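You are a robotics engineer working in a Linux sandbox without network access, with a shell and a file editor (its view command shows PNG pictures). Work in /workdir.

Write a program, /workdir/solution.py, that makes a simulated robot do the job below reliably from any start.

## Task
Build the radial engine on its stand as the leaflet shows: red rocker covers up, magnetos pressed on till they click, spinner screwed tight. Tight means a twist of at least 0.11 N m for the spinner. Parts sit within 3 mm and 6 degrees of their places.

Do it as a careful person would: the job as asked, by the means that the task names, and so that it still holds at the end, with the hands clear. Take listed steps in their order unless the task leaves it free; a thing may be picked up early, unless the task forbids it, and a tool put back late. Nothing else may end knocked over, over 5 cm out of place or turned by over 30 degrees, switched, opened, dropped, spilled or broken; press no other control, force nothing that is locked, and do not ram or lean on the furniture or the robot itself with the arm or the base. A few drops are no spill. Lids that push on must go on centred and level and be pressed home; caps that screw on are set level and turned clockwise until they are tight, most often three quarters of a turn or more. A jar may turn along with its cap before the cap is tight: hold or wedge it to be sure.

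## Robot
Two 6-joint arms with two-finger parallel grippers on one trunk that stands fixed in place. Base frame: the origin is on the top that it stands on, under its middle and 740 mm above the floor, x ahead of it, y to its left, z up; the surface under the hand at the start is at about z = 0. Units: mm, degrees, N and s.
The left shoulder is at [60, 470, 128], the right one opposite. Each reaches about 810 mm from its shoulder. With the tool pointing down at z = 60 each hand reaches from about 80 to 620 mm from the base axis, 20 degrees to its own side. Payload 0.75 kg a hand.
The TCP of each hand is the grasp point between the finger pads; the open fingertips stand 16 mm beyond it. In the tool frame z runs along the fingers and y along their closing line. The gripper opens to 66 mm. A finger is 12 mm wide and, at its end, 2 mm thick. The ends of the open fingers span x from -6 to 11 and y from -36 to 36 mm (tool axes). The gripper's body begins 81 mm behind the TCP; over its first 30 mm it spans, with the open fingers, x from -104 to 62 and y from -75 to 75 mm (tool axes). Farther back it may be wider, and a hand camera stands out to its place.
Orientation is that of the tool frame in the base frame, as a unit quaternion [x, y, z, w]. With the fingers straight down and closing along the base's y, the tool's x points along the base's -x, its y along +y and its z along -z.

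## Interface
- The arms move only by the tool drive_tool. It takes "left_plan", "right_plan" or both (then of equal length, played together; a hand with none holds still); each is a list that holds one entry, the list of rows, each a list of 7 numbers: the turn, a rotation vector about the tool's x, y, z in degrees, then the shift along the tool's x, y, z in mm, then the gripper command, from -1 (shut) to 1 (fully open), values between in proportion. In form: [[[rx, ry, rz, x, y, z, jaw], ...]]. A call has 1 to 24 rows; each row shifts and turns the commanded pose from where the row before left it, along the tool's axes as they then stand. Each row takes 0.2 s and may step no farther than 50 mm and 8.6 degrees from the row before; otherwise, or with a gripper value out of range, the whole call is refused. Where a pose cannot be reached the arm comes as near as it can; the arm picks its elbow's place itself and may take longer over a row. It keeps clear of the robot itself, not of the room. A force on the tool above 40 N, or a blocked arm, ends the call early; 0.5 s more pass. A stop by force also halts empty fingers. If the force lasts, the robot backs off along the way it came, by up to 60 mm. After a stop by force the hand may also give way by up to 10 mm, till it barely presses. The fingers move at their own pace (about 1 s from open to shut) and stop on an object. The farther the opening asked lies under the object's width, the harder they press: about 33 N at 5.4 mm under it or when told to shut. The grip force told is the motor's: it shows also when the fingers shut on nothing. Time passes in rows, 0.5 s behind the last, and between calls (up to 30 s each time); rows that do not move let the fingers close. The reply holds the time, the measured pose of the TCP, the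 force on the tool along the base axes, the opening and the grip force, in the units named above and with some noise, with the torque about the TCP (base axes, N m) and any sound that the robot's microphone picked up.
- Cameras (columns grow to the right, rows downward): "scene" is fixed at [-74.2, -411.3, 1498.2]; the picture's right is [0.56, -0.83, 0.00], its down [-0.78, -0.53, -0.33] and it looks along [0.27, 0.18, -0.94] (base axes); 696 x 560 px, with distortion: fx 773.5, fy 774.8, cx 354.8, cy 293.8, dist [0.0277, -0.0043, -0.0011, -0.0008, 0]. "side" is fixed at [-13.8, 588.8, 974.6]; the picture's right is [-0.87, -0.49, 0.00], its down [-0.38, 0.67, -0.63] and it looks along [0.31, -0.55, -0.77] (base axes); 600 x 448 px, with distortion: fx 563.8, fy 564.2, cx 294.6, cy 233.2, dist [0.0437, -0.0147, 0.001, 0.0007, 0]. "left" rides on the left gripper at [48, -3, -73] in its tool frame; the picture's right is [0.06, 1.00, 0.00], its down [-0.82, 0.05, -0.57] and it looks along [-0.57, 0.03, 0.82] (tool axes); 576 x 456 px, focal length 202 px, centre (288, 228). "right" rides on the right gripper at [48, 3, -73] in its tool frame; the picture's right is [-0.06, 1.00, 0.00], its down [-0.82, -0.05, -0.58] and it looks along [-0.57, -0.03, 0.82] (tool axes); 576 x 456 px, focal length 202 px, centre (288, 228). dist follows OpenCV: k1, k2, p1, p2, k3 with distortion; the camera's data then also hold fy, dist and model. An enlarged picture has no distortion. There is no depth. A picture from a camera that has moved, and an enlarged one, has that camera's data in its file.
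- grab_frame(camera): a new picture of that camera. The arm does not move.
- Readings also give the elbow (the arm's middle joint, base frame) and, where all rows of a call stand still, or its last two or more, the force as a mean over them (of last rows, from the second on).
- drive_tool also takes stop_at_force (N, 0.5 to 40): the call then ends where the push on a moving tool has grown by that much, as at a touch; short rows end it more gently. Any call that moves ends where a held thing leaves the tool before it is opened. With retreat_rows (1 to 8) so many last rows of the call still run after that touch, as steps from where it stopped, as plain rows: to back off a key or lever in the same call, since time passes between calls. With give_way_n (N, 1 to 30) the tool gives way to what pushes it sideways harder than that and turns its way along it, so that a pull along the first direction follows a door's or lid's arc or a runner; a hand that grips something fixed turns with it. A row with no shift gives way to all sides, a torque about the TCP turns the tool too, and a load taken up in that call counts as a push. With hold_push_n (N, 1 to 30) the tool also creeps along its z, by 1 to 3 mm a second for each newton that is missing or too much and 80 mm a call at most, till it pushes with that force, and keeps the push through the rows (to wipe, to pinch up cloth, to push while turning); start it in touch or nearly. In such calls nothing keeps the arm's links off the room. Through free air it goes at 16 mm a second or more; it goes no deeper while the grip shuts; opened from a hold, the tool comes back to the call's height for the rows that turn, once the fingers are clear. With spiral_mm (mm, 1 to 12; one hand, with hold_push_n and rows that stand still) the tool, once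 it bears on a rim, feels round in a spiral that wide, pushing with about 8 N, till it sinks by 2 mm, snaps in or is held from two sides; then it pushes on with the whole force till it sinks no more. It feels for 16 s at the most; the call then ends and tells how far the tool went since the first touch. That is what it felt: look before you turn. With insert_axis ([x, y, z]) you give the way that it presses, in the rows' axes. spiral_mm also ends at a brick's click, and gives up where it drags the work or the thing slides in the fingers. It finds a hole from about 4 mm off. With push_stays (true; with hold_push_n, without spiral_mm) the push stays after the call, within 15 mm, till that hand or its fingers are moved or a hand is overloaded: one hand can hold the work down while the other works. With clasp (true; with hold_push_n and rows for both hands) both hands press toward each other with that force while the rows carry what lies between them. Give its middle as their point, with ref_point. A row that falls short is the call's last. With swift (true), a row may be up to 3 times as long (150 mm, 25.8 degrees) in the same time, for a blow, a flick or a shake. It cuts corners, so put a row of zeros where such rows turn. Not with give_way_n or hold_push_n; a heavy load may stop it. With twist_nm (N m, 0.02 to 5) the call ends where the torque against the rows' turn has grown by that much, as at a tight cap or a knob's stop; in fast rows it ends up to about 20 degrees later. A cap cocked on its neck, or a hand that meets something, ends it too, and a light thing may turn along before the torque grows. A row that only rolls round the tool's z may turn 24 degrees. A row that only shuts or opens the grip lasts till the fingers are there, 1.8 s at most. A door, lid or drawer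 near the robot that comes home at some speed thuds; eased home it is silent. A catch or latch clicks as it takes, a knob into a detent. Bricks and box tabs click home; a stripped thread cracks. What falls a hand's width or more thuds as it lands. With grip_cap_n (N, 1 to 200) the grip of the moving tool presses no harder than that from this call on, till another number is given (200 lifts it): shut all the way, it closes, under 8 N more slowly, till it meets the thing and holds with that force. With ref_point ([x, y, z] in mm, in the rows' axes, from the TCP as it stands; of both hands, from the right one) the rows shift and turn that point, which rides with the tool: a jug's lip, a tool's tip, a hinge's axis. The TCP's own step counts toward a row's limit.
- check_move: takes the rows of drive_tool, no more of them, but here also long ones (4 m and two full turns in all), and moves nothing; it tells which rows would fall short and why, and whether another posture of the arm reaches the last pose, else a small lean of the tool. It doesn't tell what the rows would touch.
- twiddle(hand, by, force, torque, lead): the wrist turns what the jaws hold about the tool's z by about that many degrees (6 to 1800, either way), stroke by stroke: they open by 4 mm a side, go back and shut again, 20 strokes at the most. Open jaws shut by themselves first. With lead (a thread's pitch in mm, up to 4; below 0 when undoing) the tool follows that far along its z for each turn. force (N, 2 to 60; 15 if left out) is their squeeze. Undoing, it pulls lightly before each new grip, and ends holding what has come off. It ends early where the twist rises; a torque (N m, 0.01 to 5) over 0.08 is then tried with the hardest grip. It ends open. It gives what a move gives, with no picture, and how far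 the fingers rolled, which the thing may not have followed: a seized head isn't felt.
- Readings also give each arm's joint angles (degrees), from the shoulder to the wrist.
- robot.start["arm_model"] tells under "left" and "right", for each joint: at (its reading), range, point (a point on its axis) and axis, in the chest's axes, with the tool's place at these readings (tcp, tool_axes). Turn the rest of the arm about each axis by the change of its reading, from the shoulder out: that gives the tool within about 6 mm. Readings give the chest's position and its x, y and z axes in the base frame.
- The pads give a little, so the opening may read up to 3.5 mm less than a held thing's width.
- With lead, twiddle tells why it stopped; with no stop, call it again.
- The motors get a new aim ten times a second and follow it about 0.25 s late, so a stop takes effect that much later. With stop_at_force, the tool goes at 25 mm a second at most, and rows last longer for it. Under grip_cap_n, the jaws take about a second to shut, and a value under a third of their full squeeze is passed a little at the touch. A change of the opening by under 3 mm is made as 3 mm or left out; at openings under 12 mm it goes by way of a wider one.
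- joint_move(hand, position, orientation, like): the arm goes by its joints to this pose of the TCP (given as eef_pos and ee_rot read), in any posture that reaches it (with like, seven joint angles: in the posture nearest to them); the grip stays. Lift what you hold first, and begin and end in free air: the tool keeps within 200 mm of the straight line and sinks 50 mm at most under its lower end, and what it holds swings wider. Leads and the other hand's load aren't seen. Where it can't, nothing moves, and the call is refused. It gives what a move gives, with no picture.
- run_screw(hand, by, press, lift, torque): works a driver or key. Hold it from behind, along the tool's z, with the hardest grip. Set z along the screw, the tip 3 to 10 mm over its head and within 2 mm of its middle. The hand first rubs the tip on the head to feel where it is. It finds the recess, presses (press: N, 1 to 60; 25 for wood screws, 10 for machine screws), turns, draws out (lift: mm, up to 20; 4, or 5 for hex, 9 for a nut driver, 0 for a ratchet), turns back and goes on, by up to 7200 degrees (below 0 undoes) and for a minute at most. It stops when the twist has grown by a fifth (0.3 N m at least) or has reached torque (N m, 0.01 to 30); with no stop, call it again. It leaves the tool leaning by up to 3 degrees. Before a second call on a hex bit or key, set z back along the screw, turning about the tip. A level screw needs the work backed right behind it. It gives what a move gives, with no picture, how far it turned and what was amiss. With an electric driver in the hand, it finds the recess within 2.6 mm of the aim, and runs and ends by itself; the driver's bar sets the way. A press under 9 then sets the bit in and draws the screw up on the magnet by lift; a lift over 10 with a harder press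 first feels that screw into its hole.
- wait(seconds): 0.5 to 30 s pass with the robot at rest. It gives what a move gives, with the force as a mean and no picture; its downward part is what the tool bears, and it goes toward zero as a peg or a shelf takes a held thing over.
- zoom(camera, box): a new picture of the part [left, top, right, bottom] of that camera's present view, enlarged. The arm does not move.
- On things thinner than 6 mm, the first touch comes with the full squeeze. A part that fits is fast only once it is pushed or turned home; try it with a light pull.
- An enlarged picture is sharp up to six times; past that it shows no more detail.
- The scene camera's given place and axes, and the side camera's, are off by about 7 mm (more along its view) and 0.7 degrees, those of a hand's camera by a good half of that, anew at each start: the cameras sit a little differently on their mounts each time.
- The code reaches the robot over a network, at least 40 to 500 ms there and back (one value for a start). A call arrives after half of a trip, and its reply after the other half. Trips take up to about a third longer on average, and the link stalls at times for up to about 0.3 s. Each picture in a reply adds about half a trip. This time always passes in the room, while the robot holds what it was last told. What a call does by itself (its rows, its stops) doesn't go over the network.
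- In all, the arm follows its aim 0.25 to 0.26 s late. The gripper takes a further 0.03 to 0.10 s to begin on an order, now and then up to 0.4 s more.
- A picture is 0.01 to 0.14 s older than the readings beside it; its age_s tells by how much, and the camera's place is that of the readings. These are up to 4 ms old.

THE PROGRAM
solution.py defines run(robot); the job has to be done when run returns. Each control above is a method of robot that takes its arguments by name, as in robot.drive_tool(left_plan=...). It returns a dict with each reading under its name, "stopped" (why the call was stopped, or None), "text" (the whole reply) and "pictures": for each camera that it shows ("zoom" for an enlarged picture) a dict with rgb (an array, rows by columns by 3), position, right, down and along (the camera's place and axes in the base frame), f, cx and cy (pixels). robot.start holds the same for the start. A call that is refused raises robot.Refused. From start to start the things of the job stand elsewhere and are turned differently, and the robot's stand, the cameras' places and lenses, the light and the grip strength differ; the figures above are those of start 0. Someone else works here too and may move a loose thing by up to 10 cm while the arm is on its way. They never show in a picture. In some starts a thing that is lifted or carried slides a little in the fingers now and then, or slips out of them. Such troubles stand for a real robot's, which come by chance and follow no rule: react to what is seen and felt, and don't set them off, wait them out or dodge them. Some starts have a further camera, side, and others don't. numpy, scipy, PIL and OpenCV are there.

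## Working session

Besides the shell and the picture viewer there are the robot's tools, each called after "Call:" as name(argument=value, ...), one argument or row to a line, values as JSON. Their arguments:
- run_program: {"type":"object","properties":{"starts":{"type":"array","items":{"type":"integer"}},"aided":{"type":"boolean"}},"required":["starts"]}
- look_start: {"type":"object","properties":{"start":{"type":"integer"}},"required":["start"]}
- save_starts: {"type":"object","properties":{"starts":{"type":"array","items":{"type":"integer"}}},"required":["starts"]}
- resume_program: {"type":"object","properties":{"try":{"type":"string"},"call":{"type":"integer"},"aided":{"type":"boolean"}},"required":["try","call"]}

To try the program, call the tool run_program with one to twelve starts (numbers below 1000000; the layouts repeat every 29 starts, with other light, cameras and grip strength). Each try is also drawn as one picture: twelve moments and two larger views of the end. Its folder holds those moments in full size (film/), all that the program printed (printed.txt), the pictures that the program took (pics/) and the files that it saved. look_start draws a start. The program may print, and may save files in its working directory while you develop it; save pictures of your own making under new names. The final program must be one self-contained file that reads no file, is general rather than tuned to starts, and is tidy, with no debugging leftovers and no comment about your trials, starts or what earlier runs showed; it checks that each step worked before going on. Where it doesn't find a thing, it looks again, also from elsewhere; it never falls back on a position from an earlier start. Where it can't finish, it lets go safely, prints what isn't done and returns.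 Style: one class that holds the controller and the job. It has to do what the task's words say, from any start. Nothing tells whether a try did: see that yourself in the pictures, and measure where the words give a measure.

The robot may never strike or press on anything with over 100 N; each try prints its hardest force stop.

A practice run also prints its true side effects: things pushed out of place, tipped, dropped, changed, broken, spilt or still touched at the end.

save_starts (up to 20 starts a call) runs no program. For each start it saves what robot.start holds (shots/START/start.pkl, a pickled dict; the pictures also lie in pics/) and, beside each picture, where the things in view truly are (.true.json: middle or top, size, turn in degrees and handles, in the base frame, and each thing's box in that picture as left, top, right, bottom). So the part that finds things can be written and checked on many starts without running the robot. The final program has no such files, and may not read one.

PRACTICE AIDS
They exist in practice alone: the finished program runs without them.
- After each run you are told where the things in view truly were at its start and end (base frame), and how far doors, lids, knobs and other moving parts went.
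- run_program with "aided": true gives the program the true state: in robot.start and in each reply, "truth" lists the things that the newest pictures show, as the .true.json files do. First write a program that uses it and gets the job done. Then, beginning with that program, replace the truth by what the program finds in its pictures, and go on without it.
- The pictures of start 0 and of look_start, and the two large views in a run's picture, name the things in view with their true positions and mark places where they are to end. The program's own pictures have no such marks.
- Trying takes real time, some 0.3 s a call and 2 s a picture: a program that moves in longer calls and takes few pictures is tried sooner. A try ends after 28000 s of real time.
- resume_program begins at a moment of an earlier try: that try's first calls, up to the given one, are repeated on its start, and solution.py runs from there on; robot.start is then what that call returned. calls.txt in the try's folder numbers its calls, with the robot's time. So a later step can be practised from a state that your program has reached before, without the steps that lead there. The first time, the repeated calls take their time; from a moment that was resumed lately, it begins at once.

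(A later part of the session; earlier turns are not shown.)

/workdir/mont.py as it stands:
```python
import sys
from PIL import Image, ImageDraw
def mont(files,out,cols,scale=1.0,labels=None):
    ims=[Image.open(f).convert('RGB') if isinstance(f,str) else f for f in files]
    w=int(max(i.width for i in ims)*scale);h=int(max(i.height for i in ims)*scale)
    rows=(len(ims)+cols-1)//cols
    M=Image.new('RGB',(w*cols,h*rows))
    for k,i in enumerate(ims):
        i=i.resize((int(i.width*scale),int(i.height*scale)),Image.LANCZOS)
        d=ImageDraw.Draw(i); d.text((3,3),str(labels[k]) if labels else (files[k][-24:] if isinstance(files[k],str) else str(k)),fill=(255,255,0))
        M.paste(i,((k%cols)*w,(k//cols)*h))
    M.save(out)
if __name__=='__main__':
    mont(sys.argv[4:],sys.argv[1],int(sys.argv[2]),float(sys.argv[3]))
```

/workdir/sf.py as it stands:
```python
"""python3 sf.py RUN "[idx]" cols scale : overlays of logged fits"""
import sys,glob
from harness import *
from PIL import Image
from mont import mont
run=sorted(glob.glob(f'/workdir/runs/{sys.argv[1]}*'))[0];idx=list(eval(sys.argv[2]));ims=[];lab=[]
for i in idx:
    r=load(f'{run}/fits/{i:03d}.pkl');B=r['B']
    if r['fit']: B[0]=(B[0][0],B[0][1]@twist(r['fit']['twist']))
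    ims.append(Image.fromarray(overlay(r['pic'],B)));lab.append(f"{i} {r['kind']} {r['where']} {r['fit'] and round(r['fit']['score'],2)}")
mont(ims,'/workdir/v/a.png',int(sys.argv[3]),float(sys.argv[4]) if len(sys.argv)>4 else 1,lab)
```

View /workdir/runs/031_start41/film.png

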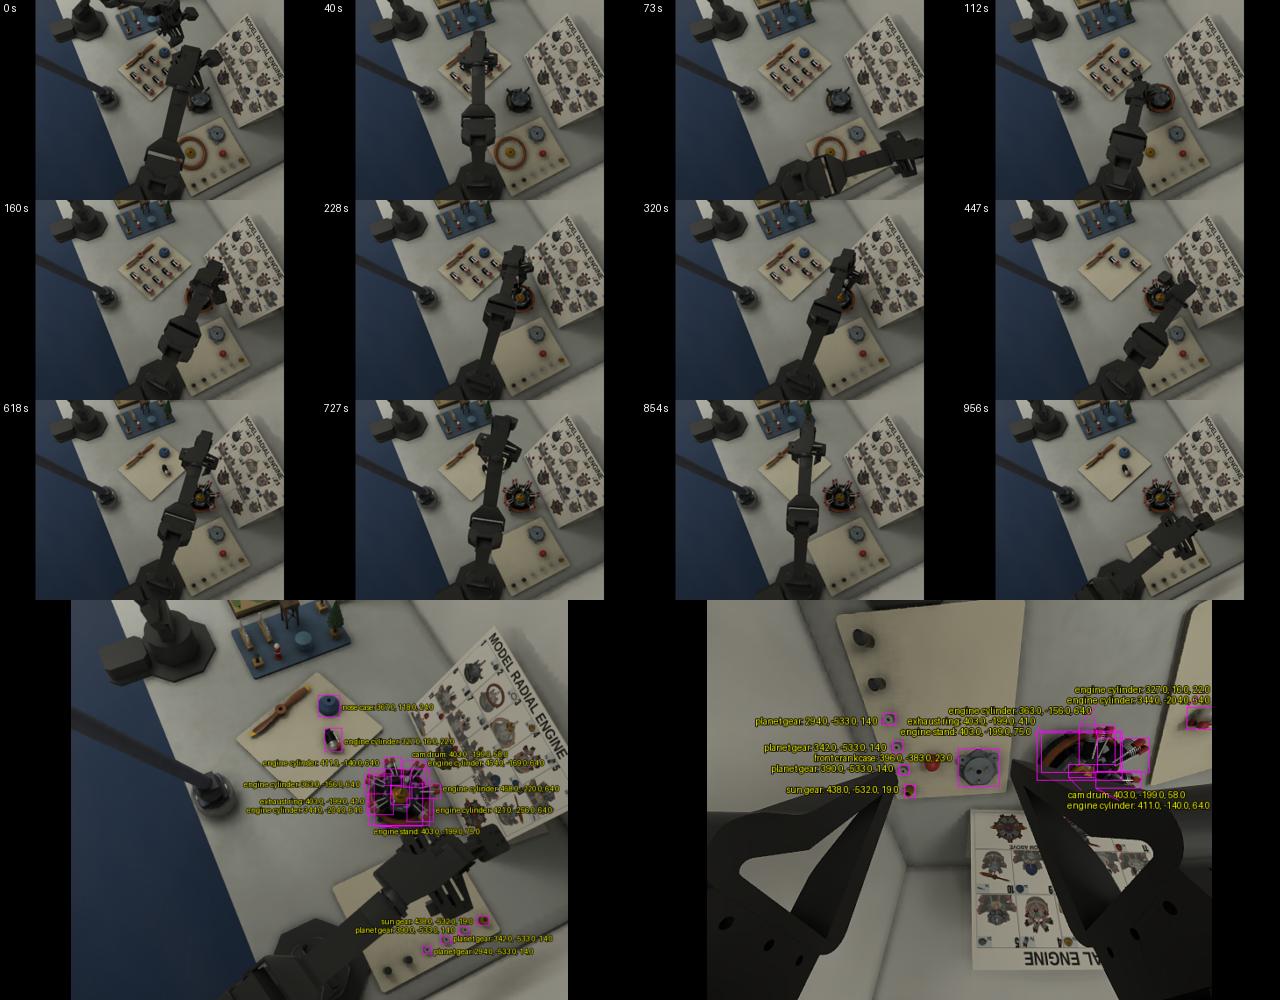

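```bash
cd /workdir; grep -v '^   s' runs/031_start41/log.txt | grep -n -B14 -A22 'slipped out' | cut -c1-190; grep -v '^   s' runs/031_start41/log.txt | sed -n '/STEP 8/,/MIRAGE cylinder .344/p' | cut -c1-190 | tail -50
```

```text
142-  [90] t=234.5 stand  score 0.32 n1913 tw [-0.06 -0.09 -0.34 -0.07 -0.05  0.04] sd [0.6 0.6 0.4 0.1 0.1 0.3] 0.3s
143-  [91] t=234.5 stand  score 0.32 n1913 tw [-0.04 -0.1  -0.35 -0.08 -0.07  0.04] sd [6.  6.  0.5 0.3 0.3 6. ] 0.4s
144-  [92] t=234.5 cylinder fitted score 0.25 n607 tw [-0.45 -0.13  0.28 -0.01  0.47  0.15] sd [0.5 0.5 1.1 1.  1.  2. ] 0.2s
145-  [93] t=234.5 cylinder fitted score 0.26 n564 tw [ 2.71 -0.93 -2.96 -1.54 -1.66 -0.05] sd [2.1 2.1 4.1 5.1 5.1 5.4] 0.2s
146-left True [-0.41 -0.12  0.22 -0.01  0.47  0.15] [2.1, 2.0, -5.6] 33.8 234.5
147-== checkpoint 2 call 234 t 234.5 real 250
148-STEP 3 cylinder
149-PICK right cylinder [266. -19.   8.] tool z [-0.29  0.04 -0.96] yaw 111
150-  [94] t=242.8 cylinder  score 0.42 n501 tw [ 0.17  1.01  0.18  0.02  0.11 -0.13] sd [0.7 0.7 0.7 0.2 0.2 0.2] 0.1s
151-  [95] t=242.8 cylinder  score 0.41 n514 tw [ 0.11  0.97  0.14 -0.06  0.2  -0.16] sd [6.  6.  0.7 0.4 0.4 6. ] 0.2s
152-  [96] t=244.6 cylinder  score 0.40 n698 tw [-0.06 -0.11  0.18  0.06  0.01 -0.02] sd [0.4 0.4 0.5 0.2 0.2 0.1] 0.1s
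153-  [97] t=244.6 cylinder  score 0.40 n699 tw [-0.07 -0.09  0.18  0.11  0.01 -0.02] sd [6.  6.  0.6 0.3 0.3 6. ] 0.3s
154-  lower to 0.0 -> True
155-   STOPPED 263 drive_tool stopped in row 4 (right hand): the held thing left the tool; the commanded pose is now the measured one
156:!! Trying again: the cylinder slipped out of the fingers.
157-STEP 3 cylinder
158-SEARCH ['cyl'] [267. -21.] 1
159-  [98] t=272.6 cylinder  score 0.38 n556 tw [-1.36 -0.39  0.29 -0.02  0.53  4.36] sd [5.1 5.1 4.1 2.  2.  8. ] 0.2s
160-  [99] t=272.6 cylinder  score 0.38 n557 tw [-1.38 -0.38  0.27 -0.01  0.55  4.36] sd [ 7.9  7.9  4.1  2.   2.  10. ] 0.2s
161-FOUND cylinder [262. -20.] -72 -> [261.3 -18.9   8.3] -68 overlap 0.00
162-PICK right cylinder [261. -19.   8.] tool z [-0.29  0.03 -0.96] yaw 112
163-  [100] t=279.5 cylinder  score 0.41 n512 tw [ 0.05  0.37 -0.61 -0.09 -0.13 -0.17] sd [0.7 0.7 1.1 0.3 0.3 0.2] 0.1s
164-  [101] t=279.5 cylinder  score 0.41 n514 tw [ 0.05  0.36 -0.59 -0.13 -0.12 -0.2 ] sd [6.  6.  1.1 0.5 0.5 6. ] 0.2s
165-  [102] t=281.3 cylinder  score 0.40 n695 tw [ 0.1  -0.19  0.35  0.1  -0.19 -0.01] sd [0.4 0.4 0.6 0.3 0.2 0.1] 0.1s
166-  [103] t=281.3 cylinder  score 0.40 n697 tw [ 0.12 -0.18  0.37  0.13 -0.22  0.  ] sd [6.  6.  0.7 0.4 0.4 6. ] 0.2s
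167-  lower to 0.0 -> True
168-  [104] t=295.4 cylinder held score 0.40 n695 tw [ 0.17  0.25 -0.28 -0.01 -0.1   1.86] sd [1.  1.  0.8 1.5 1.5 2. ] 0.2s
169-  [105] t=295.4 cylinder held score 0.40 n694 tw [ 0.17  0.25 -0.28 -0.01 -0.1   1.86] sd [4.4 1.9 4.  3.4 7.9 4.1] 0.3s
170-in hand [ 0.01 -0.54 -0.77 -0.18  0.03 -1.78] 28.6 33.5
171-  [106] t=301.5 cylinder held score 0.30 n685 tw [ 0.08 -0.    0.04 -0.07 -0.08  0.02] sd [0.4 0.3 0.4 0.5 0.5 0.5] 0.1s
172-  [107] t=301.5 cylinder held score 0.30 n690 tw [ 0.08 -0.01  0.04 -0.09 -0.09  0.02] sd [4.3 1.6 3.9 3.  7.8 3.6] 0.2s
173-  [108] t=301.5 stand  score 0.28 n432 tw [ 0.56 -1.29  0.22 -0.24  0.01  0.21] sd [0.7 0.7 0.4 0.1 0.1 0.3] 0.2s
174-  [109] t=301.5 stand  score 0.28 n420 tw [ 0.63 -1.39  0.19 -0.33 -0.09  0.25] sd [6.  6.  0.5 0.3 0.3 6. ] 0.2s
175-  lower to 18.7 -> True
176-  lower to 18.8 -> True
177-  lower to 11.0 -> True
178-  lower to 4.0 -> True
  [311] t=837.0 cylinder  score 0.15 n541 tw [-2.51  6.79 -1.35  0.78  0.88  4.86] sd [ 7.9  7.9  4.1  2.   2.  10. ] 0.2s
MIRAGE cylinder [328.  12.] -80 -> [328.  12.   8.] -80 overlap 0.00
  [312] t=840.7 cylinder  score 0.01 n406 tw [ 1.12 -2.99  4.88 -0.45  0.78  2.55] sd [5.1 5.1 4.1 2.  2.  8. ] 0.2s
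  [313] t=840.7 cylinder  score 0.12 n25 tw [-25.25 -15.28  -0.91   0.3   -0.37   3.37] sd [ 7.9  7.8  4.1  2.   2.  10. ] 0.2s
MIRAGE cylinder [ 456. -270.] -88 -> [ 456. -270.    8.] -88 overlap 0.03
  [314] t=843.7 cylinder  score 0.06 n527 tw [-11.94  -2.46   3.19  -0.4   -1.41   4.2 ] sd [5.1 5.1 4.1 2.  2.  8. ] 0.2s
  [315] t=843.7 cylinder  score 0.03 n516 tw [-11.37  -3.94   0.63   0.12  -1.29   2.34] sd [ 7.8  7.9  4.1  2.   2.  10. ] 0.2s
MIRAGE cylinder [344. -96.] -96 -> [344. -96.   8.] -96 overlap 0.00
STEP 8 cylinder
SEARCH ['cyl'] [ 407. -198.] 4
  [330] t=880.8 cylinder  score 0.04 n201 tw [ -9.69 -11.36  -8.28   2.22   1.54  -2.01] sd [5.  5.1 4.1 2.  2.  8. ] 0.2s
  [331] t=880.8 cylinder  score 0.02 n205 tw [ -9.89 -11.55  -7.81   1.6    1.34  -2.03] sd [ 7.8  7.9  4.1  2.   2.  10. ] 0.2s
MIRAGE cylinder [ 468. -134.] 40 -> [ 468. -134.    8.] 40 overlap 0.04
  [332] t=883.0 cylinder  score 0.00 n332 tw [-2.53 -0.53  0.51  0.35 -0.28 -1.54] sd [5.1 5.  4.1 2.  2.  8. ] 0.2s
  [333] t=883.0 cylinder  score 0.01 n341 tw [-1.25 -2.33  1.8   0.55  0.22 -8.92] sd [ 7.9  7.8  4.1  2.   2.  10. ] 0.2s
MIRAGE cylinder [ 354. -116.] 128 -> [ 354. -116.    8.] 128 overlap 0.02
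  [334] t=884.3 cylinder  score 0.00 n325 tw [ 1.46  5.8  -1.8  -0.64  0.32 -5.99] sd [5.1 5.  4.1 2.  2.  8. ] 0.2s
  [335] t=884.3 cylinder  score 0.05 n301 tw [-22.53   4.46   1.79  -2.22  -0.38   8.42] sd [ 7.9  7.8  4.1  2.   2.  10. ] 0.2s
MIRAGE cylinder [ 376. -114.] 128 -> [ 376. -114.    8.] 128 overlap 0.06
  [336] t=886.3 cylinder  score 0.00 n263 tw [-10.02   1.68  -1.06  -0.24  -0.96   3.86] sd [5.1 5.1 4.1 2.  2.  8. ] 0.2s
  [337] t=886.3 cylinder  score 0.10 n234 tw [-30.36  -3.38  -5.46  -1.07  -0.25   1.67] sd [ 7.9  7.9  4.1  2.   2.  10. ] 0.2s
MIRAGE cylinder [416. -98.] 80 -> [416. -98.   8.] 80 overlap 0.00
  [338] t=888.8 cylinder  score 0.17 n536 tw [ -3.08   0.29   2.31  -1.67  -2.51 -12.44] sd [5.1 5.1 4.1 2.  2.  8. ] 0.2s
  [339] t=888.8 cylinder  score 0.15 n525 tw [ -5.12   2.95  -1.5    2.46   1.06 -10.67] sd [ 7.9  7.9  4.1  2.   2.  10. ] 0.2s
MIRAGE cylinder [328.  12.] -80 -> [328.  12.   8.] -80 overlap 0.00
  [340] t=891.1 cylinder  score 0.05 n505 tw [-7.11 -2.42 -1.42  4.04  0.05  8.7 ] sd [5.1 5.1 4.1 2.  2.  8. ] 0.2s
  [341] t=891.1 cylinder  score 0.05 n498 tw [-6.5  -4.38 -3.26  3.43 -3.21  8.73] sd [ 7.8  7.9  4.1  2.   2.  10. ] 0.2s
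MIRAGE cylinder [422. -56.] -104 -> [422. -56.   8.] -104 overlap 0.00
  [342] t=893.5 cylinder  score 0.06 n598 tw [ 0.61  0.72 -0.49 -0.39 -3.21 -5.54] sd [5.1 5.1 4.1 2.  2.  8. ] 0.2s
  [343] t=893.5 cylinder  score 0.06 n604 tw [ 3.53  2.36 -0.27 -2.95 -3.92 -4.79] sd [ 7.9  7.8  4.1  2.   2.  10. ] 0.2s
MIRAGE cylinder [332. -84.] -64 -> [332. -84.   8.] -64 overlap 0.00
  [344] t=896.0 cylinder  score 0.01 n462 tw [-2.65  2.26  3.34 -0.08 -0.56  4.02] sd [5.  5.1 4.1 2.  2.  8. ] 0.2s
  [345] t=896.0 cylinder  score 0.01 n462 tw [-3.11  2.29  2.48  0.52 -0.29  3.93] sd [ 7.8  7.9  4.1  2.   2.  10. ] 0.2s
MIRAGE cylinder [454. -68.] -152 -> [454. -68.   8.] -152 overlap 0.00
  [346] t=898.5 cylinder  score 0.07 n601 tw [-6.56  3.28  1.39 -0.4  -0.93 -1.13] sd [5.1 5.  4.1 2.  2.  8. ] 0.2s
  [347] t=898.5 cylinder  score 0.07 n602 tw [-6.78  3.79 -0.69 -0.28 -0.99 -1.38] sd [ 7.9  7.8  4.1  2.   2.  10. ] 0.2s
MIRAGE cylinder [350. -82.] -48 -> [350. -82.   8.] -48 overlap 0.00
  [348] t=900.8 cylinder  score 0.01 n481 tw [-4.37  7.83  1.74 -0.42 -0.89  3.3 ] sd [5.1 5.1 4.1 2.  2.  8. ] 0.2s
  [349] t=900.8 cylinder  score 0.00 n482 tw [10.5   6.29  1.46  1.11 -0.39 -0.26] sd [ 7.9  7.9  4.1  2.   2.  10. ] 0.2s
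MIRAGE cylinder [450. -84.] -176 -> [450. -84.   8.] -176 overlap 0.00
SEARCH ['cyl'] [ 407. -198.] 4
  [350] t=925.9 cylinder  score 0.15 n521 tw [ -4.67   2.8   -1.2    2.42   0.73 -10.58] sd [5.1 5.1 4.1 2.  2.  8. ] 0.2s
  [351] t=925.9 cylinder  score 0.15 n511 tw [ -4.08   3.09  -0.83   3.4   -0.08 -10.59] sd [ 7.9  7.9  4.1  2.   2.  10. ] 0.2s
MIRAGE cylinder [328.  12.] -80 -> [328.  12.   8.] -80 overlap 0.00
  [352] t=929.6 cylinder  score 0.02 n420 tw [ -6.72   1.65  -0.97  -2.69   0.41 -15.61] sd [5.1 5.1 4.1 2.  2.  8. ] 0.2s
  [353] t=929.6 cylinder  score 0.26 n68 tw [-17.12 -23.96   7.71   0.08  -1.64  16.79] sd [ 7.9  7.8  4.1  2.   2.  10. ] 0.2s
MIRAGE cylinder [ 456. -268.] -88 -> [ 431.8 -252.    15.4] -71 overlap 0.24
  [354] t=932.6 cylinder  score 0.05 n527 tw [-10.91  -1.37   3.68   1.88  -0.36   2.88] sd [5.1 5.1 4.1 2.  2.  8. ] 0.2s
  [355] t=932.6 cylinder  score 0.05 n502 tw [-9.31 -7.45 -1.03 -0.05 -1.04  3.49] sd [ 7.8  7.9  4.1  2.   2.  10. ] 0.2s
MIRAGE cylinder [344. -94.] -96 -> [344. -94.   8.] -96 overlap 0.00
```

```bash
cd /workdir; n=$(grep -n 'STEP 8' runs/031_start41/log.txt | head -1 | cut -d: -f1); tail -n +$n runs/031_start41/log.txt | head -75 | cut -c1-170
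```

```text
STEP 8 cylinder
PICK right cylinder [389.  27.   8.] tool z [-0.11  0.29 -0.95] yaw -70
  [182] t=531.0 cylinder  score 0.42 n453 tw [-0.06 -0.09  0.15 -0.   -0.1  -0.18] sd [0.6 0.6 0.7 0.2 0.2 0.2] 0.1s
  [183] t=531.0 cylinder  score 0.42 n454 tw [-0.03 -0.1   0.13 -0.04 -0.19 -0.21] sd [6.  6.  0.7 0.4 0.4 6. ] 0.1s
  [184] t=532.4 cylinder  score 0.43 n598 tw [ 0.01 -0.04 -0.27  0.01 -0.07 -0.06] sd [0.3 0.3 0.5 0.2 0.2 0.1] 0.1s
  [185] t=532.4 cylinder  score 0.43 n604 tw [ 0.04 -0.04 -0.28  0.01 -0.15 -0.07] sd [6.  6.  0.6 0.4 0.3 6. ] 0.2s
   s -6.0 |  0.51 -1.00   15.9 | -0.05  0.20 -0.17 | F [2.7, 2.6, 3.0] w 40.7
   s -6.0 | -0.49 -0.10   11.8 |  0.08 -0.07  0.12 | F [1.5, 1.1, 3.7] w 40.7
   s -6.0 | -0.68 -0.54    5.7 | -0.08 -0.10  0.13 | F [2.2, 3.3, 3.4] w 40.7
   s -5.7 | -0.38  0.18    0.8 |  0.11 -0.26  0.27 | F [0.7, 1.2, 4.4] w 40.7
   s -1.5 |  1.53  2.46   -0.0 |  0.55 -0.40  0.16 | F [-4.7, -5.7, 2.2] w 40.7
  lower to 0.0 -> True
  [186] t=541.1 cylinder held score 0.46 n597 tw [ 0.2   2.92 -0.43 -0.43 -0.19 -0.38] sd [1.  1.  0.8 1.5 1.5 2. ] 0.1s
  [187] t=541.1 cylinder held score 0.46 n593 tw [ 0.21  3.   -0.44 -0.25 -0.21 -0.35] sd [4.3 1.5 4.1 3.4 8.1 3.6] 0.1s
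in hand [-1.13  0.33 -1.06  1.14  0.53  0.42] 26.9 32.3
  [188] t=547.1 cylinder held score 0.18 n586 tw [ 0.08  0.04 -1.11  0.15  2.44  0.44] sd [0.3 0.4 0.5 0.7 0.5 0.5] 0.1s
  [189] t=547.1 cylinder held score 0.24 n575 tw [-1.17  0.3  -3.12  0.79  5.2   0.49] sd [4.2 1.2 4.1 3.1 8.  3. ] 0.2s
SLIDE cylinder [-0.63  0.07  2.63 -0.66  5.2  -0.63] 547.1
  [190] t=552.2 cylinder held score 0.47 n673 tw [-0.93 -0.02 -1.6  -0.27  3.66  0.41] sd [1.  1.  1.1 2.  2.  2. ] 0.2s
  [191] t=552.2 cylinder held score 0.46 n672 tw [-0.94 -0.07 -1.62 -0.38  3.68  0.39] sd [4.5 1.6 4.2 3.6 8.2 3.6] 0.2s
INSPECT [-0.15  0.01  1.2   0.35  3.66 -0.32]
SLIDE cylinder [-1.45 -0.    2.69  0.69  8.33 -0.24] 552.2
  [192] t=558.0 cylinder held score 0.31 n679 tw [-0.98 -0.06 -1.89 -0.05  3.82 -0.13] sd [0.4 0.4 0.5 0.6 0.5 0.5] 0.1s
  [193] t=558.0 cylinder held score 0.30 n675 tw [-1.11 -0.01 -1.91  0.09  4.11 -0.14] sd [4.5 1.3 4.1 3.1 8.  3. ] 0.2s
SLIDE cylinder [-0.04 -0.02  1.05  0.05  3.78  0.18] 558.0
  [194] t=563.0 cylinder held score 0.48 n701 tw [ 0.03  0.14 -0.62  0.39  0.29  0.01] sd [1.  1.  1.1 2.  2.  2. ] 0.2s
  [195] t=563.0 cylinder held score 0.48 n703 tw [ 0.04  0.14 -0.62  0.4   0.29  0.02] sd [4.6 1.6 4.2 3.6 8.2 3.6] 0.2s
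INSPECT [-0.15  0.03  0.54 -0.39  0.29 -0.05]
SLIDE cylinder [-1.44  0.03  4.38  0.33 12.4  -0.17] 563.0
!! Trying again: the cylinder does not go on in this hold.
  [196] t=566.9 cylinder held score 0.47 n715 tw [ 0.02  0.01 -0.02  0.01 -0.02 -0.01] sd [1.  1.  1.1 2.  2.  2. ] 0.2s
  [197] t=566.9 cylinder held score 0.47 n716 tw [ 0.02  0.01 -0.02  0.01 -0.02 -0.01] sd [4.7 1.7 4.2 3.6 8.2 3.6] 0.2s
INSPECT [-0.01  0.01  0.02 -0.01 -0.02  0.01]
   s -3.0 |  0.68  0.30   23.2 |  0.14 -0.40  0.15 | F [3.2, 4.9, 3.8] w 26.9
   s -3.0 |  0.35  0.71   21.7 |  0.43  0.11  0.01 | F [1.9, 2.8, 3.6] w 26.9
   s -3.0 |  0.47 -0.21   17.7 | -0.05  0.07  0.18 | F [-5.9, -9.3, 0.3] w 26.9
   s -3.0 | -0.15 -0.44   14.5 | -0.36 -0.11  0.18 | F [9.6, 12.4, 0.1] w 26.9
   s -3.0 | -0.28  1.07   11.3 |  0.12 -0.08  0.18 | F [12.2, 17.6, 1.1] w 26.9
   s -3.0 |  0.52  1.35   10.1 |  0.28 -0.07  0.19 | F [10.5, 17.4, 0.8] w 26.9
   s -3.0 |  0.39 -1.01    4.9 | -0.05  0.06  0.20 | F [12.4, 17.8, 1.0] w 26.9
   s -3.0 |  0.74 -1.44    0.5 | -0.13 -0.02  0.21 | F [4.0, 4.3, 3.3] w 26.9
   s -3.0 |  0.70 -1.41   -0.4 | -0.05  0.07  0.05 | F [-5.0, -7.8, 2.0] w 26.9
   s -3.0 |  1.28 -0.28   -0.3 |  0.21 -0.15 -0.03 | F [3.8, 2.5, 8.9] w 26.9
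  lower to -8.0 -> False
!! Trying again: a pose is out of reach.
STEP 8 cylinder
PICK right cylinder [390.  27.   8.] tool z [-0.03  0.31 -0.95] yaw -85
  [198] t=582.0 cylinder  score 0.04 n506 tw [ -3.13 -10.68  -0.34   0.02  -0.    -0.75] sd [5.1 5.1 0.7 0.2 0.2 4. ] 0.2s
  [199] t=582.0 cylinder  score 0.08 n519 tw [  4.09 -23.81   0.82  -0.05   0.22   1.94] sd [7.9 7.9 0.7 0.4 0.4 7.2] 0.2s
!! Trying again: the cylinder is not where it was.
STEP 8 cylinder
SEARCH ['cyl'] [390.  27.] 1
  [200] t=590.3 cylinder  score 0.11 n541 tw [-3.49  6.3  -8.42 -0.73  0.24  5.42] sd [5.1 5.1 4.1 2.  2.  8. ] 0.2s
  [201] t=590.3 cylinder  score 0.13 n515 tw [ -5.02   3.23  -2.83   3.1    0.04 -10.66] sd [ 7.9  7.9  4.1  2.   2.  10. ] 0.2s
MIRAGE cylinder [328.  12.] -80 -> [328.  12.   8.] -80 overlap 0.00
  [202] t=591.6 cylinder  score 0.19 n486 tw [ -4.3  -16.15   4.84  -0.99   2.63  -4.17] sd [5.1 5.1 4.1 2.  2.  8. ] 0.2s
  [203] t=591.6 cylinder  score 0.20 n506 tw [ -4.57 -16.56   4.31  -2.1    2.86  -4.15] sd [ 7.9  7.9  4.1  2.   2.  10. ] 0.2s
MIRAGE cylinder [344.  14.] -88 -> [344.  14.   8.] -88 overlap 0.00
  [204] t=593.5 cylinder  score 0.13 n588 tw [-2.48 -5.03 -2.3   1.19  1.21 -7.77] sd [5.1 5.1 4.1 2.  2.  8. ] 0.2s
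  [205] t=593.5 cylinder  score 0.12 n580 tw [-2.43 -4.65 -1.43  1.21  1.09 -7.87] sd [ 7.9  7.8  4.1  2.   2.  10. ] 0.2s
MIRAGE cylinder [350. -30.] 128 -> [350. -30.   8.] 128 overlap 0.00
  [206] t=594.8 cylinder  score 0.16 n552 tw [ 2.81 -0.2  -1.35 -0.41 -1.09  6.96] sd [5.1 5.1 4.1 2.  2.  8. ] 0.2s
  [207] t=594.8 cylinder  score 0.16 n551 tw [ 3.05 -0.05 -2.07 -0.84 -1.12  5.41] sd [ 7.9  7.9  4.1  2.   2.  10. ] 0.2s
MIRAGE cylinder [336. -38.] 112 -> [336. -38.   8.] 112 overlap 0.00
  [208] t=596.8 cylinder  score 0.13 n599 tw [ -0.26  19.87  -0.63   3.24  -3.1  -13.7 ] sd [5.1 5.1 4.1 2.  2.  8. ] 0.2s
  [209] t=596.8 cylinder  score 0.10 n580 tw [  4.44  16.53  -4.7   -0.55  -1.4  -11.9 ] sd [ 7.9  7.8  4.1  2.   2.  10. ] 0.2s
MIRAGE cylinder [316.   0.] -56 -> [316.   0.   8.] -56 overlap 0.00
SEARCH ['cyl'] [ 406. -197.] 4
  [210] t=613.8 cylinder  score 0.03 n206 tw [ -9.92 -10.78  -4.84   0.97  -0.82  -4.02] sd [5.  5.1 4.1 2.  2.  8. ] 0.2s
  [211] t=613.8 cylinder  score 0.03 n206 tw [-10.81 -10.53  -3.92   0.34   1.4   -5.33] sd [ 7.8  7.9  4.1  2.   2.  10. ] 0.2s
MIRAGE cylinder [ 468. -134.] 40 -> [ 468. -134.    8.] 40 overlap 0.04
  [212] t=616.0 cylinder  score 0.01 n338 tw [-4.77  1.03  2.18 -0.09 -0.26  1.79] sd [5.1 5.  4.1 2.  2.  8. ] 0.2s
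  [213] t=616.0 cylinder  score 0.01 n332 tw [-2.96  1.86 -0.3   0.18 -0.32 -0.19] sd [ 7.9  7.8  4.1  2.   2.  10. ] 0.2s
MIRAGE cylinder [ 354. -116.] 128 -> [ 354. -116.    8.] 128 overlap 0.03
  [214] t=618.2 cylinder  score -0.00 n260 tw [-3.27 -2.2  -1.35  0.17 -0.05  7.81] sd [5.1 5.1 4.1 2.  2.  8. ] 0.2s
```

```bash
cd /workdir; python3 sf.py 031_start41 "[196,198,200,202,338,350]" 3 0.7; sed -n '255,268p' runs/031_start41/calls.txt | cut -c1-250; grep -h -c 'slipped out' runs/*/log.txt | sort | uniq -c; grep -l SLIDE runs/03[1]*/log.txt runs/02[56]*/log.txt | while read f; do echo $f; grep SLIDE $f; done
```

```text
255 251.4 s drive_tool
256 253.5 s drive_tool
257 254.3 s drive_tool
258 255.2 s drive_tool
259 256.0 s drive_tool
260 257.4 s drive_tool
261 258.2 s drive_tool
262 259.1 s drive_tool
263 260.9 s drive_tool
264 261.7 s drive_tool
265 263.1 s drive_tool
266 268.1 s drive_tool
267 268.9 s joint_move
268 269.0 s zoom
     15 0
      1 1
runs/031_start29/log.txt
SLIDE cylinder [ 1.52  0.18 -1.68 -0.1   0.44  0.08] 274.0
SLIDE cylinder [-2.08  0.13 -2.37  0.07 -0.18 -0.23] 467.8
SLIDE magneto [ 1.    0.08 -1.46 -0.29  0.14  0.55] 633.4
SLIDE nose [-1.91 -0.02 -0.61  0.71 -0.38 -0.3 ] 931.4
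SLIDE propeller [-2.83  0.05 -5.95  0.01 -0.99  1.8 ] 1154.2
runs/031_start30/log.txt
SLIDE drum [-1.81  0.05 -0.87  0.29 -0.58 -0.47] 150.3
SLIDE cylinder [-1.45  0.09 -0.56 -0.12  0.2  -0.4 ] 219.6
SLIDE cylinder [-3.45 -0.36  1.52  1.05 -2.42  0.34] 301.1
SLIDE cylinder [-4.8  -0.59  2.03  1.11 -2.64  1.03] 305.4
SLIDE cylinder [ 3.35  0.33 -1.62 -1.17  2.37 -0.58] 307.3
SLIDE cylinder [-0.35 -0.18 -1.82  0.42  0.   -0.8 ] 366.8
SLIDE cylinder [ 1.71 -0.13 -0.18 -0.52  0.36 -0.54] 416.8
SLIDE cylinder [ 3.69  0.28  3.22 -0.22  0.94  2.11] 520.8
SLIDE sun [ 0.99 -0.04  1.36  0.22  0.29 -0.95] 999.9
SLIDE nose [ 1.35 -0.06 -0.85  0.17  0.34 -0.11] 1061.8
SLIDE propeller [-0.59 -0.03 -4.19  0.22 -0.19  0.7 ] 1225.9
runs/031_start36/log.txt
SLIDE drum [ 0.62 -0.   -1.52  0.07  0.25 -0.14] 162.0
SLIDE cylinder [ 1.53 -0.1  -0.88 -0.15  0.12  0.25] 241.6
SLIDE cylinder [-0.71 -0.24 -2.94 -0.58  0.51 -1.07] 370.3
SLIDE cylinder [ 1.16 -0.07 -1.78 -0.19 -0.11  0.03] 443.6
SLIDE cylinder [ 0.23 -0.04  1.6   0.29  1.87  0.18] 455.8
SLIDE cylinder [ 0.83 -0.1   1.4   0.39  4.21  0.37] 467.1
SLIDE cylinder [-1.84 -0.07 -4.2  -0.34 -0.28  0.  ] 530.0
SLIDE cylinder [-4.34  0.3   3.03  1.28 -2.06 -3.35] 663.6
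SLIDE magneto [-3.08  1.14 16.17 -4.85 -1.18 -0.26] 886.2
SLIDE magneto [ 1.1   0.01 -1.34 -0.23 -0.16  0.07] 923.8
runs/031_start37/log.txt
SLIDE ring [ 1.92 -0.25  0.4   0.03  0.47 -0.35] 122.7
SLIDE cylinder [ 2.32 -0.04 -0.79  0.08  0.14  0.09] 380.0
SLIDE cylinder [ 1.5  -0.11 -0.26  0.51  0.12 -0.42] 515.1
SLIDE cylinder [ 2.25  0.02 -2.71 -0.35 -0.01  0.08] 644.5
SLIDE magneto [-0.28 -0.03  0.92  0.06 -6.15  0.04] 883.7
SLIDE magneto [ -0.36   0.11   1.73  -0.42 -10.34   0.08] 890.3
SLIDE nose [ 1.44 -0.02 -0.6   0.42  0.67 -0.28] 1185.8
runs/031_start38/log.txt
SLIDE cylinder [-1.02 -0.   -1.87  0.58 -0.13 -0.3 ] 372.8
SLIDE cylinder [ 0.13 -0.05 -0.71  0.06 -3.14  0.03] 486.4
SLIDE cover [ 1.02 -0.04  1.98 -0.08 -0.    0.19] 769.2
runs/031_start41/log.txt
SLIDE cylinder [ 1.31  0.15 -0.82 -0.28  0.17 -0.34] 393.0
SLIDE cylinder [-0.83  0.05  2.51 -0.03  0.13 -0.26] 487.9
SLIDE cylinder [-0.63  0.07  2.63 -0.66  5.2  -0.63] 547.1
SLIDE cylinder [-1.45 -0.    2.69  0.69  8.33 -0.24] 552.2
SLIDE cylinder [-0.04 -0.02  1.05  0.05  3.78  0.18] 558.0
SLIDE cylinder [-1.44  0.03  4.38  0.33 12.4  -0.17] 563.0
runs/031_start46/log.txt
SLIDE cylinder [-1.32  0.04 -2.22  0.32 -0.22 -1.06] 535.7
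SLIDE propeller [ 0.49  0.14 -1.57  0.13 -0.36  0.  ] 1096.8
SLIDE spinner [-2.57  0.45 -0.19 -0.23  0.37  0.21] 1143.9
runs/031_start51/log.txt
SLIDE cylinder [ 1.67 -0.04 -1.29 -0.91  0.25 -0.46] 307.9
SLIDE cylinder [-0.87 -0.03 -1.97  0.21  0.04  0.16] 358.6
SLIDE cylinder [-1.99 -0.15 -0.43  0.09 -0.43  0.43] 469.3
SLIDE magneto [-0.18  0.04 -1.95  0.91 -0.12 -0.29] 744.2
SLIDE sun [ 1.4   0.   -1.28  2.61 -0.04 -4.51] 964.5
SLIDE nose [-2.29  0.12  1.43 -0.45 -0.55  0.22] 1028.1
SLIDE propeller [-0.68  0.1  -1.65  0.04 -0.44 -0.54] 1211.9
runs/026_start29/log.txt
SLIDE cylinder [ 1.48  0.02 -0.95  0.22  0.22  0.06] 396.3
SLIDE cylinder [ -0.65   0.07  -3.3    1.41 -23.49  -0.28] 488.1
SLIDE cylinder [-0.97  0.   -3.1  -0.04  0.02 -0.1 ] 613.6
SLIDE planet [ 1.83  0.04  0.94  0.14 -0.02 -0.14] 952.2
runs/026_start30/log.txt
SLIDE drum [1.48 0.07 0.27 0.28 0.09 0.09] 149.4
SLIDE cover [-0.29 -0.06 -1.54 -0.14 -0.   -0.33] 596.9
SLIDE magneto [-7.75 -0.26 14.42  0.14 -0.64  1.24] 660.3
runs/026_start36/log.txt
SLIDE cylinder [ 1.26 -0.12 -1.14 -0.12 -0.36 -0.24] 226.3
SLIDE cylinder [-2.19 -0.3  -0.26  0.04 -0.4  -0.95] 349.7
SLIDE cylinder [-0.65 -0.17  6.85  0.11 -0.27  0.01] 408.8
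SLIDE cylinder [ 1.7  -0.09 -1.43 -0.22 -0.06  0.16] 440.2
SLIDE cylinder [-0.98 -0.09 -2.22 -0.14 -0.12 -0.59] 497.0
SLIDE cylinder [ 4.01 -0.17 -3.07 -0.28  0.23  0.01] 551.0
SLIDE magneto [-1.59 -0.42 14.68  1.27 -0.44  0.79] 752.8
runs/026_start38/log.txt
SLIDE drum [-0.01 -0.11 -1.88  0.2  -0.26  0.12] 208.3
SLIDE cylinder [ 2.06 -0.17 -0.24 -0.03  0.53 -0.12] 377.3
SLIDE cylinder [ 4.45 -0.1  -3.61 -0.13  0.46 -0.03] 497.5
SLIDE cylinder [-0.1   0.08  1.65 -0.07  0.97 -0.04] 504.5
SLIDE cylinder [ 3.93 -0.04 -1.36 -0.08  1.47 -0.02] 510.5
SLIDE cylinder [-1.11 -0.    1.91 -0.32  0.04 -0.58] 565.0
SLIDE cylinder [ 1.25 -0.26  1.42 -3.33 -0.8   3.36] 624.4
SLIDE cylinder [ -0.56  -0.25   8.12 -12.21   1.14   1.06] 673.6
runs/026_start41/log.txt
SLIDE ring [ 0.15 -0.25  0.42  1.8   4.95  0.08] 199.2
SLIDE ring [-0.25 -0.2   0.7   2.06  4.2   0.64] 207.1
SLIDE cylinder [ 1.69 -0.22 -0.75 -0.36  0.25 -0.14] 363.6
SLIDE cylinder [-1.48 -0.1  -1.58  0.69 -0.29 -0.15] 408.3
SLIDE cylinder [ 2.04 -0.   -4.48 -0.42  0.11 -1.  ] 547.4
runs/026_start56/log.txt
SLIDE ring [ 0.15  0.02  2.33  0.01  0.16 -0.15] 109.3
SLIDE cylinder [ 0.44 -0.09 -2.08  0.44  0.18 -1.38] 290.9
SLIDE cylinder [ 1.9   0.08 -1.77 -0.57  0.52  0.08] 352.4
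SLIDE cylinder [-0.89 -0.04 -1.35  0.09 -0.25  0.44] 458.0
SLIDE cylinder [-0.11 -0.1  -3.01  3.73 -0.17 -0.7 ] 564.7
SLIDE magneto [ 1.55 -0.02 -0.82 -0.28  0.34 -0.33] 686.7
```

View /workdir/v/a.png

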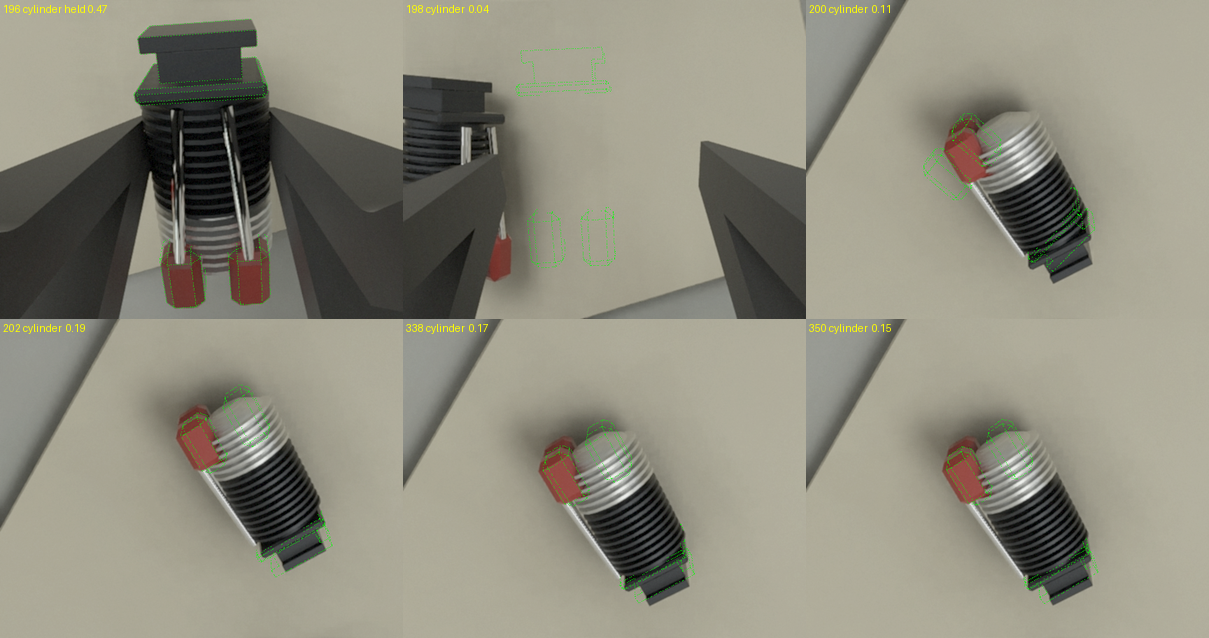

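```bash
cd /workdir; awk '/STEP 10 magneto/{f=1} f' runs/031_start36/log.txt | awk '/STEP 12/{exit} 1' | cut -c1-170 | grep -v 'stand  score' | sed -n '1,200p' | grep -n -B32 -A8 'SLIDE magneto .-3.08'
```

```text
37-  [233] t=847.5 cover fitted score 0.28 n410 tw [-0.12 -0.38  0.03 -0.39  0.01  0.68] sd [2. 2. 4. 5. 5. 5.] 0.2s
38-  [234] t=847.5 magneto fitted score 0.40 n307 tw [ 0.14  0.   -0.14  0.04 -0.    0.  ] sd [0.5 0.5 1.1 1.  1.  0.1] 0.1s
39-  [235] t=847.5 magneto fitted score 0.40 n307 tw [ 0.14  0.   -0.14  0.04 -0.01 -0.  ] sd [2.1 2.1 4.2 5.1 5.1 0.1] 0.2s
40-left True [ 0.13 -0.   -0.11  0.04 -0.   -0.  ] [5.9, 6.3, -3.0] 23.2 847.5
41-== checkpoint 10 call 611 t 847.5 real 796
42-STEP 11 magneto
43-PICK right magneto [ 207. -533.    8.] tool z [-0.04 -0.13 -0.99] yaw 75
44-  [236] t=862.2 magneto  score 0.63 n277 tw [ 0.12  0.29  0.47 -0.    0.04  0.  ] sd [0.6 0.6 0.8 0.2 0.2 0.1] 0.1s
45-  [237] t=862.2 magneto  score 0.63 n277 tw [ 0.12  0.29  0.46 -0.01  0.05  0.  ] sd [6.  6.  0.8 0.3 0.4 0.1] 0.2s
46-  [238] t=864.4 magneto  score 0.61 n312 tw [-0.21 -0.18  0.31 -0.02  0.01 -0.  ] sd [0.4 0.4 0.6 0.1 0.1 0.1] 0.1s
47-  [239] t=864.4 magneto  score 0.61 n312 tw [-0.21 -0.19  0.31 -0.02  0.01 -0.  ] sd [6.  6.  0.7 0.3 0.3 0.1] 0.2s
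48-   s -6.0 |  0.53  0.05   15.3 |  0.28 -0.04 -0.38 | F [0.4, -0.8, 5.2] w 30.0
49-   s -6.0 |  0.31 -0.76    9.7 | -0.25  0.18  0.11 | F [0.0, -0.8, 5.8] w 30.0
50-   s -6.0 |  0.57  0.66    6.7 | -0.25  0.18  0.01 | F [0.1, -0.6, 5.6] w 30.0
51-   s -1.5 |  0.48  0.65    6.6 | -0.25  0.18  0.10 | F [1.4, -0.1, 6.4] w 30.0
52-   s -1.5 |  0.52  0.34    4.5 | -0.19  0.10  0.26 | F [1.4, 0.3, 5.9] w 30.0
53-   s -1.5 |  0.92  0.24    3.7 | -0.19  0.10  0.26 | F [0.9, 0.4, 6.3] w 30.0
54-   s -1.5 |  0.72  0.34    3.6 | -0.19  0.10  0.26 | F [0.6, 1.2, 5.7] w 30.0
55-   s -1.5 |  0.51  0.35    3.5 | -0.10  0.16  0.25 | F [0.7, 0.8, 4.8] w 30.0
56-   s -1.5 |  0.41  0.35    3.4 | -0.10  0.16  0.25 | F [0.2, 0.7, 4.9] w 30.0
57-  lower to 0.0 -> False
58-   s -2.4 |  0.28  0.34    2.6 | -0.16  0.26  0.24 | F [-2.7, 1.1, 4.9] w 30.0
59-   s -1.6 |  0.18  0.34    2.6 | -0.16  0.26  0.24 | F [-1.7, 1.2, 3.7] w 30.0
60-   s -1.5 |  0.96 -0.87    2.3 | -0.07 -0.12 -0.06 | F [2.5, 1.1, 4.1] w 30.0
61-   s -1.5 |  0.57 -0.95    2.1 |  0.17 -0.07  0.00 | F [0.8, 1.0, 3.6] w 30.0
62-   s -1.5 |  0.47 -0.85    2.0 |  0.17 -0.07  0.00 | F [1.2, 1.5, 3.9] w 30.0
63-   s -1.5 |  0.17 -0.95    2.0 |  0.17 -0.07  0.00 | F [0.6, 0.9, 3.9] w 30.0
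64-  lower to 1.0 -> False
65-  lower to 2.0 -> True
66-  [240] t=886.2 magneto held score 0.63 n254 tw [ 2.52 -0.64  0.66  2.16  4.74  0.  ] sd [1.  1.  0.8 1.5 1.5 0.1] 0.1s
67-  [241] t=886.2 magneto held score 0.66 n258 tw [ 2.52 -0.64  0.66  2.21  4.71  1.27] sd [2.6 5.9 4.1 7.9 3.8 3. ] 0.2s
68-in hand [ 0.79 -1.   16.55 -2.39 -4.37  0.41] 14.4 28.5
69:SLIDE magneto [-3.08  1.14 16.17 -4.85 -1.18 -0.26] 886.2
70-!! Trying again: the magneto does not go on in this hold.
71-  [242] t=888.1 magneto held score 0.62 n260 tw [ 0.01 -0.06  0.23  0.01  0.01  0.  ] sd [1.  1.  1.2 2.  2.  0.1] 0.1s
72-  [243] t=888.1 magneto held score 0.65 n257 tw [ 0.01 -0.07  0.26  0.01 -0.01  1.54] sd [2.6 5.9 4.2 8.  4.1 3.1] 0.2s
73-INSPECT [ 0.12 -0.06 -0.24  0.25 -0.15 -1.52]
74-   s -3.0 |  0.51 -0.89   21.5 | -0.24 -0.01  0.70 | F [-0.4, 0.6, 5.2] w 14.4
75-   s -3.0 |  0.13 -0.30   18.5 | -0.11  0.20  0.52 | F [-0.5, -0.3, 5.7] w 14.4
76-   s -3.0 | -1.07  0.29   16.4 | -0.11  0.22  0.67 | F [0.5, -0.6, 6.7] w 14.4
77-   s -3.0 |  0.49 -0.96   14.0 | -0.01 -0.20 -0.13 | F [0.4, 1.4, 4.4] w 14.4
```

```bash
cd /workdir; grep -B30 -A3 'slid False . 0.31 -0.42 15.67' runs/031_start29/log.txt | cut -c1-190; for r in 29 30 36 37 38 46 51; do echo $r; grep -c 'slid False' runs/031_start$r/log.txt; grep 'wind True' runs/031_start$r/log.txt; grep -i hardest runs/031_start$r/printed.txt; done
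```

```text
   s -6.0 |  0.13  0.31    3.3 |  0.09 -0.11  0.12 | F [0.6, 1.5, 3.5] w 44.2
   s -3.3 | -0.51 -0.59   -0.2 | -0.27  0.09  0.12 | F [1.3, 1.9, 4.6] w 44.2
  lower to 0.0 -> True
  [362] t=1111.9 propeller held score 0.48 n493 tw [-0.06 -0.09  0.17  0.24 -0.06 -0.42] sd [1.  1.  0.8 1.5 1.5 2. ] 0.1s
  [363] t=1111.9 propeller held score 0.48 n493 tw [-0.06 -0.09  0.17  0.25 -0.06 -0.45] sd [4.3 1.5 4.1 3.4 8.1 3.6] 0.3s
in hand [-0.49 -0.02 -0.21 -0.49  0.2   0.54] 28.8 32.0
  [364] t=1124.2 propeller held score 0.45 n491 tw [ 0.12 -0.    0.14 -0.05 -0.11  0.1 ] sd [0.4 0.3 0.6 0.5 0.5 0.8] 0.1s
  [365] t=1124.2 propeller held score 0.45 n485 tw [ 0.12 -0.01  0.15 -0.06 -0.12  0.15] sd [4.2 1.1 4.  3.  8.  3.1] 0.2s
  [366] t=1124.2 stand  score 0.24 n288 tw [-0.37  0.41 -0.16  0.09 -0.06 -0.42] sd [0.7 0.7 0.4 0.1 0.1 0.3] 0.3s
  [367] t=1124.2 stand  score 0.24 n301 tw [-0.21  0.45 -0.21  0.23 -0.34 -0.4 ] sd [6.  6.  0.5 0.3 0.3 6. ] 0.3s
  [368] t=1124.2 nose fitted score 0.26 n184 tw [ 0.29 -0.12  1.04  0.15 -0.21 -0.01] sd [0.3 0.3 0.6 0.2 0.2 0.1] 0.1s
  [369] t=1124.2 nose fitted score 0.28 n179 tw [-0.2   0.1   2.27  1.32  0.88  0.  ] sd [2.  2.  4.  5.  5.  0.1] 0.1s
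   s -2.2 | -0.42  0.18   39.9 |  0.02  0.17  0.50 | F [0.8, 1.3, 5.6] w 28.8
   s -2.2 | -0.43  0.50   37.3 |  0.02  0.17  0.50 | F [1.5, 1.6, 5.5] w 28.8
   s -2.2 | -0.15  0.33   34.9 | -0.04  0.06  0.03 | F [1.2, 0.7, 3.9] w 28.8
   s -2.2 |  0.13  0.43   33.4 | -0.04  0.06  0.03 | F [0.1, 1.1, 4.6] w 28.8
   s -2.2 |  0.05  0.31   30.8 | -0.04  0.06  0.04 | F [0.8, 1.8, 5.1] w 28.8
   s -2.2 | -0.47 -0.74   28.3 | -0.04  0.06 -0.21 | F [1.4, 1.4, 5.9] w 28.8
   s -2.2 | -0.45 -0.51   26.1 | -0.04  0.06 -0.21 | F [0.7, 0.9, 6.0] w 28.8
   s -2.2 |  0.21 -0.26   23.8 | -0.03  0.06 -0.04 | F [0.4, 0.2, 6.4] w 28.8
   s -2.2 |  0.01 -0.00   21.3 | -0.03  0.06 -0.04 | F [0.8, 0.5, 5.5] w 28.8
   s -2.2 | -0.00 -0.01   18.7 | -0.03  0.06 -0.19 | F [0.6, 0.0, 5.2] w 28.8
   s -2.2 | -0.11  0.28   16.5 | -0.03  0.06 -0.19 | F [1.7, 1.3, 4.7] w 28.8
   s -2.2 |  0.13  0.35   15.7 | -0.00 -0.10 -0.19 | F [2.4, 1.1, 9.9] w 28.8
   s -2.2 |  0.24  0.27   15.6 | -0.09 -0.04 -0.18 | F [1.7, 0.4, 13.5] w 28.8
   s -1.5 |  0.29  0.27   15.6 | -0.07 -0.19 -0.18 | F [1.3, 2.0, 16.1] w 28.8
  lower to 12.0 -> False
   TEXT ['right_mean force: [-4.17, -3.99, 10.29]', 'the right tool went since the first touch: [1.3, 3.0, -5.5]', 'stopped in row 3 (right hand): it sank and bears again, or is held from tw
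  [370] t=1149.7 propeller held score 0.07 n459 tw [-0.52  0.19 -1.3   0.05 -0.04 -0.1 ] sd [0.3 0.1 0.4 0.1 0.1 0.5] 0.1s
  [371] t=1149.7 propeller held score 0.42 n416 tw [-3.47 -0.04  5.7  -0.44  1.3  -1.37] sd [4.2 1.1 4.  3.  8.  3. ] 0.3s
slid False [ 0.31 -0.42 15.67 -0.53  0.7  -1.56] [-1.3, -2.3, 0.4] 28.8 1149.7
SLIDE propeller [-2.83  0.05 -5.95  0.01 -0.99  1.8 ] 1154.2
!! Trying again: the propeller does not go on in this hold.
  [372] t=1165.0 propeller held score 0.45 n489 tw [-0.02 -0.02 -0.07 -0.03 -0.05 -0.12] sd [1.1 1.  1.1 2.  2.  2.1] 0.2s
29
1
wind True [0.09, 0.09, 0.26, 0.24, 0.24] -89.8118006831199
30
1
wind True [0.05, 0.07, 0.22, 0.24, 0.25] -89.62105206798961
36
0
wind True [0.03, 0.03, 0.19, 0.21, 0.22] -89.86384511592692
37
0
wind True [0.06, 0.05, 0.07, 0.05, 0.18, 0.22, 0.18, 0.21, 0.26, 0.27] -34.46372646317147
38
0
wind True [0.08, 0.04, 0.1, 0.23, 0.12, 0.24, 0.22, 0.21] -60.50519237254118
46
0
wind True [0.01, 0.01, -0.02, -0.17, 0.17, 0.25, 0.27, 0.21] -68.2397435278817
51
1
wind True [0.01, 0.06, 0.03, 0.06, 0.08, 0.22, 0.2, 0.23] -17.850323507538857
```

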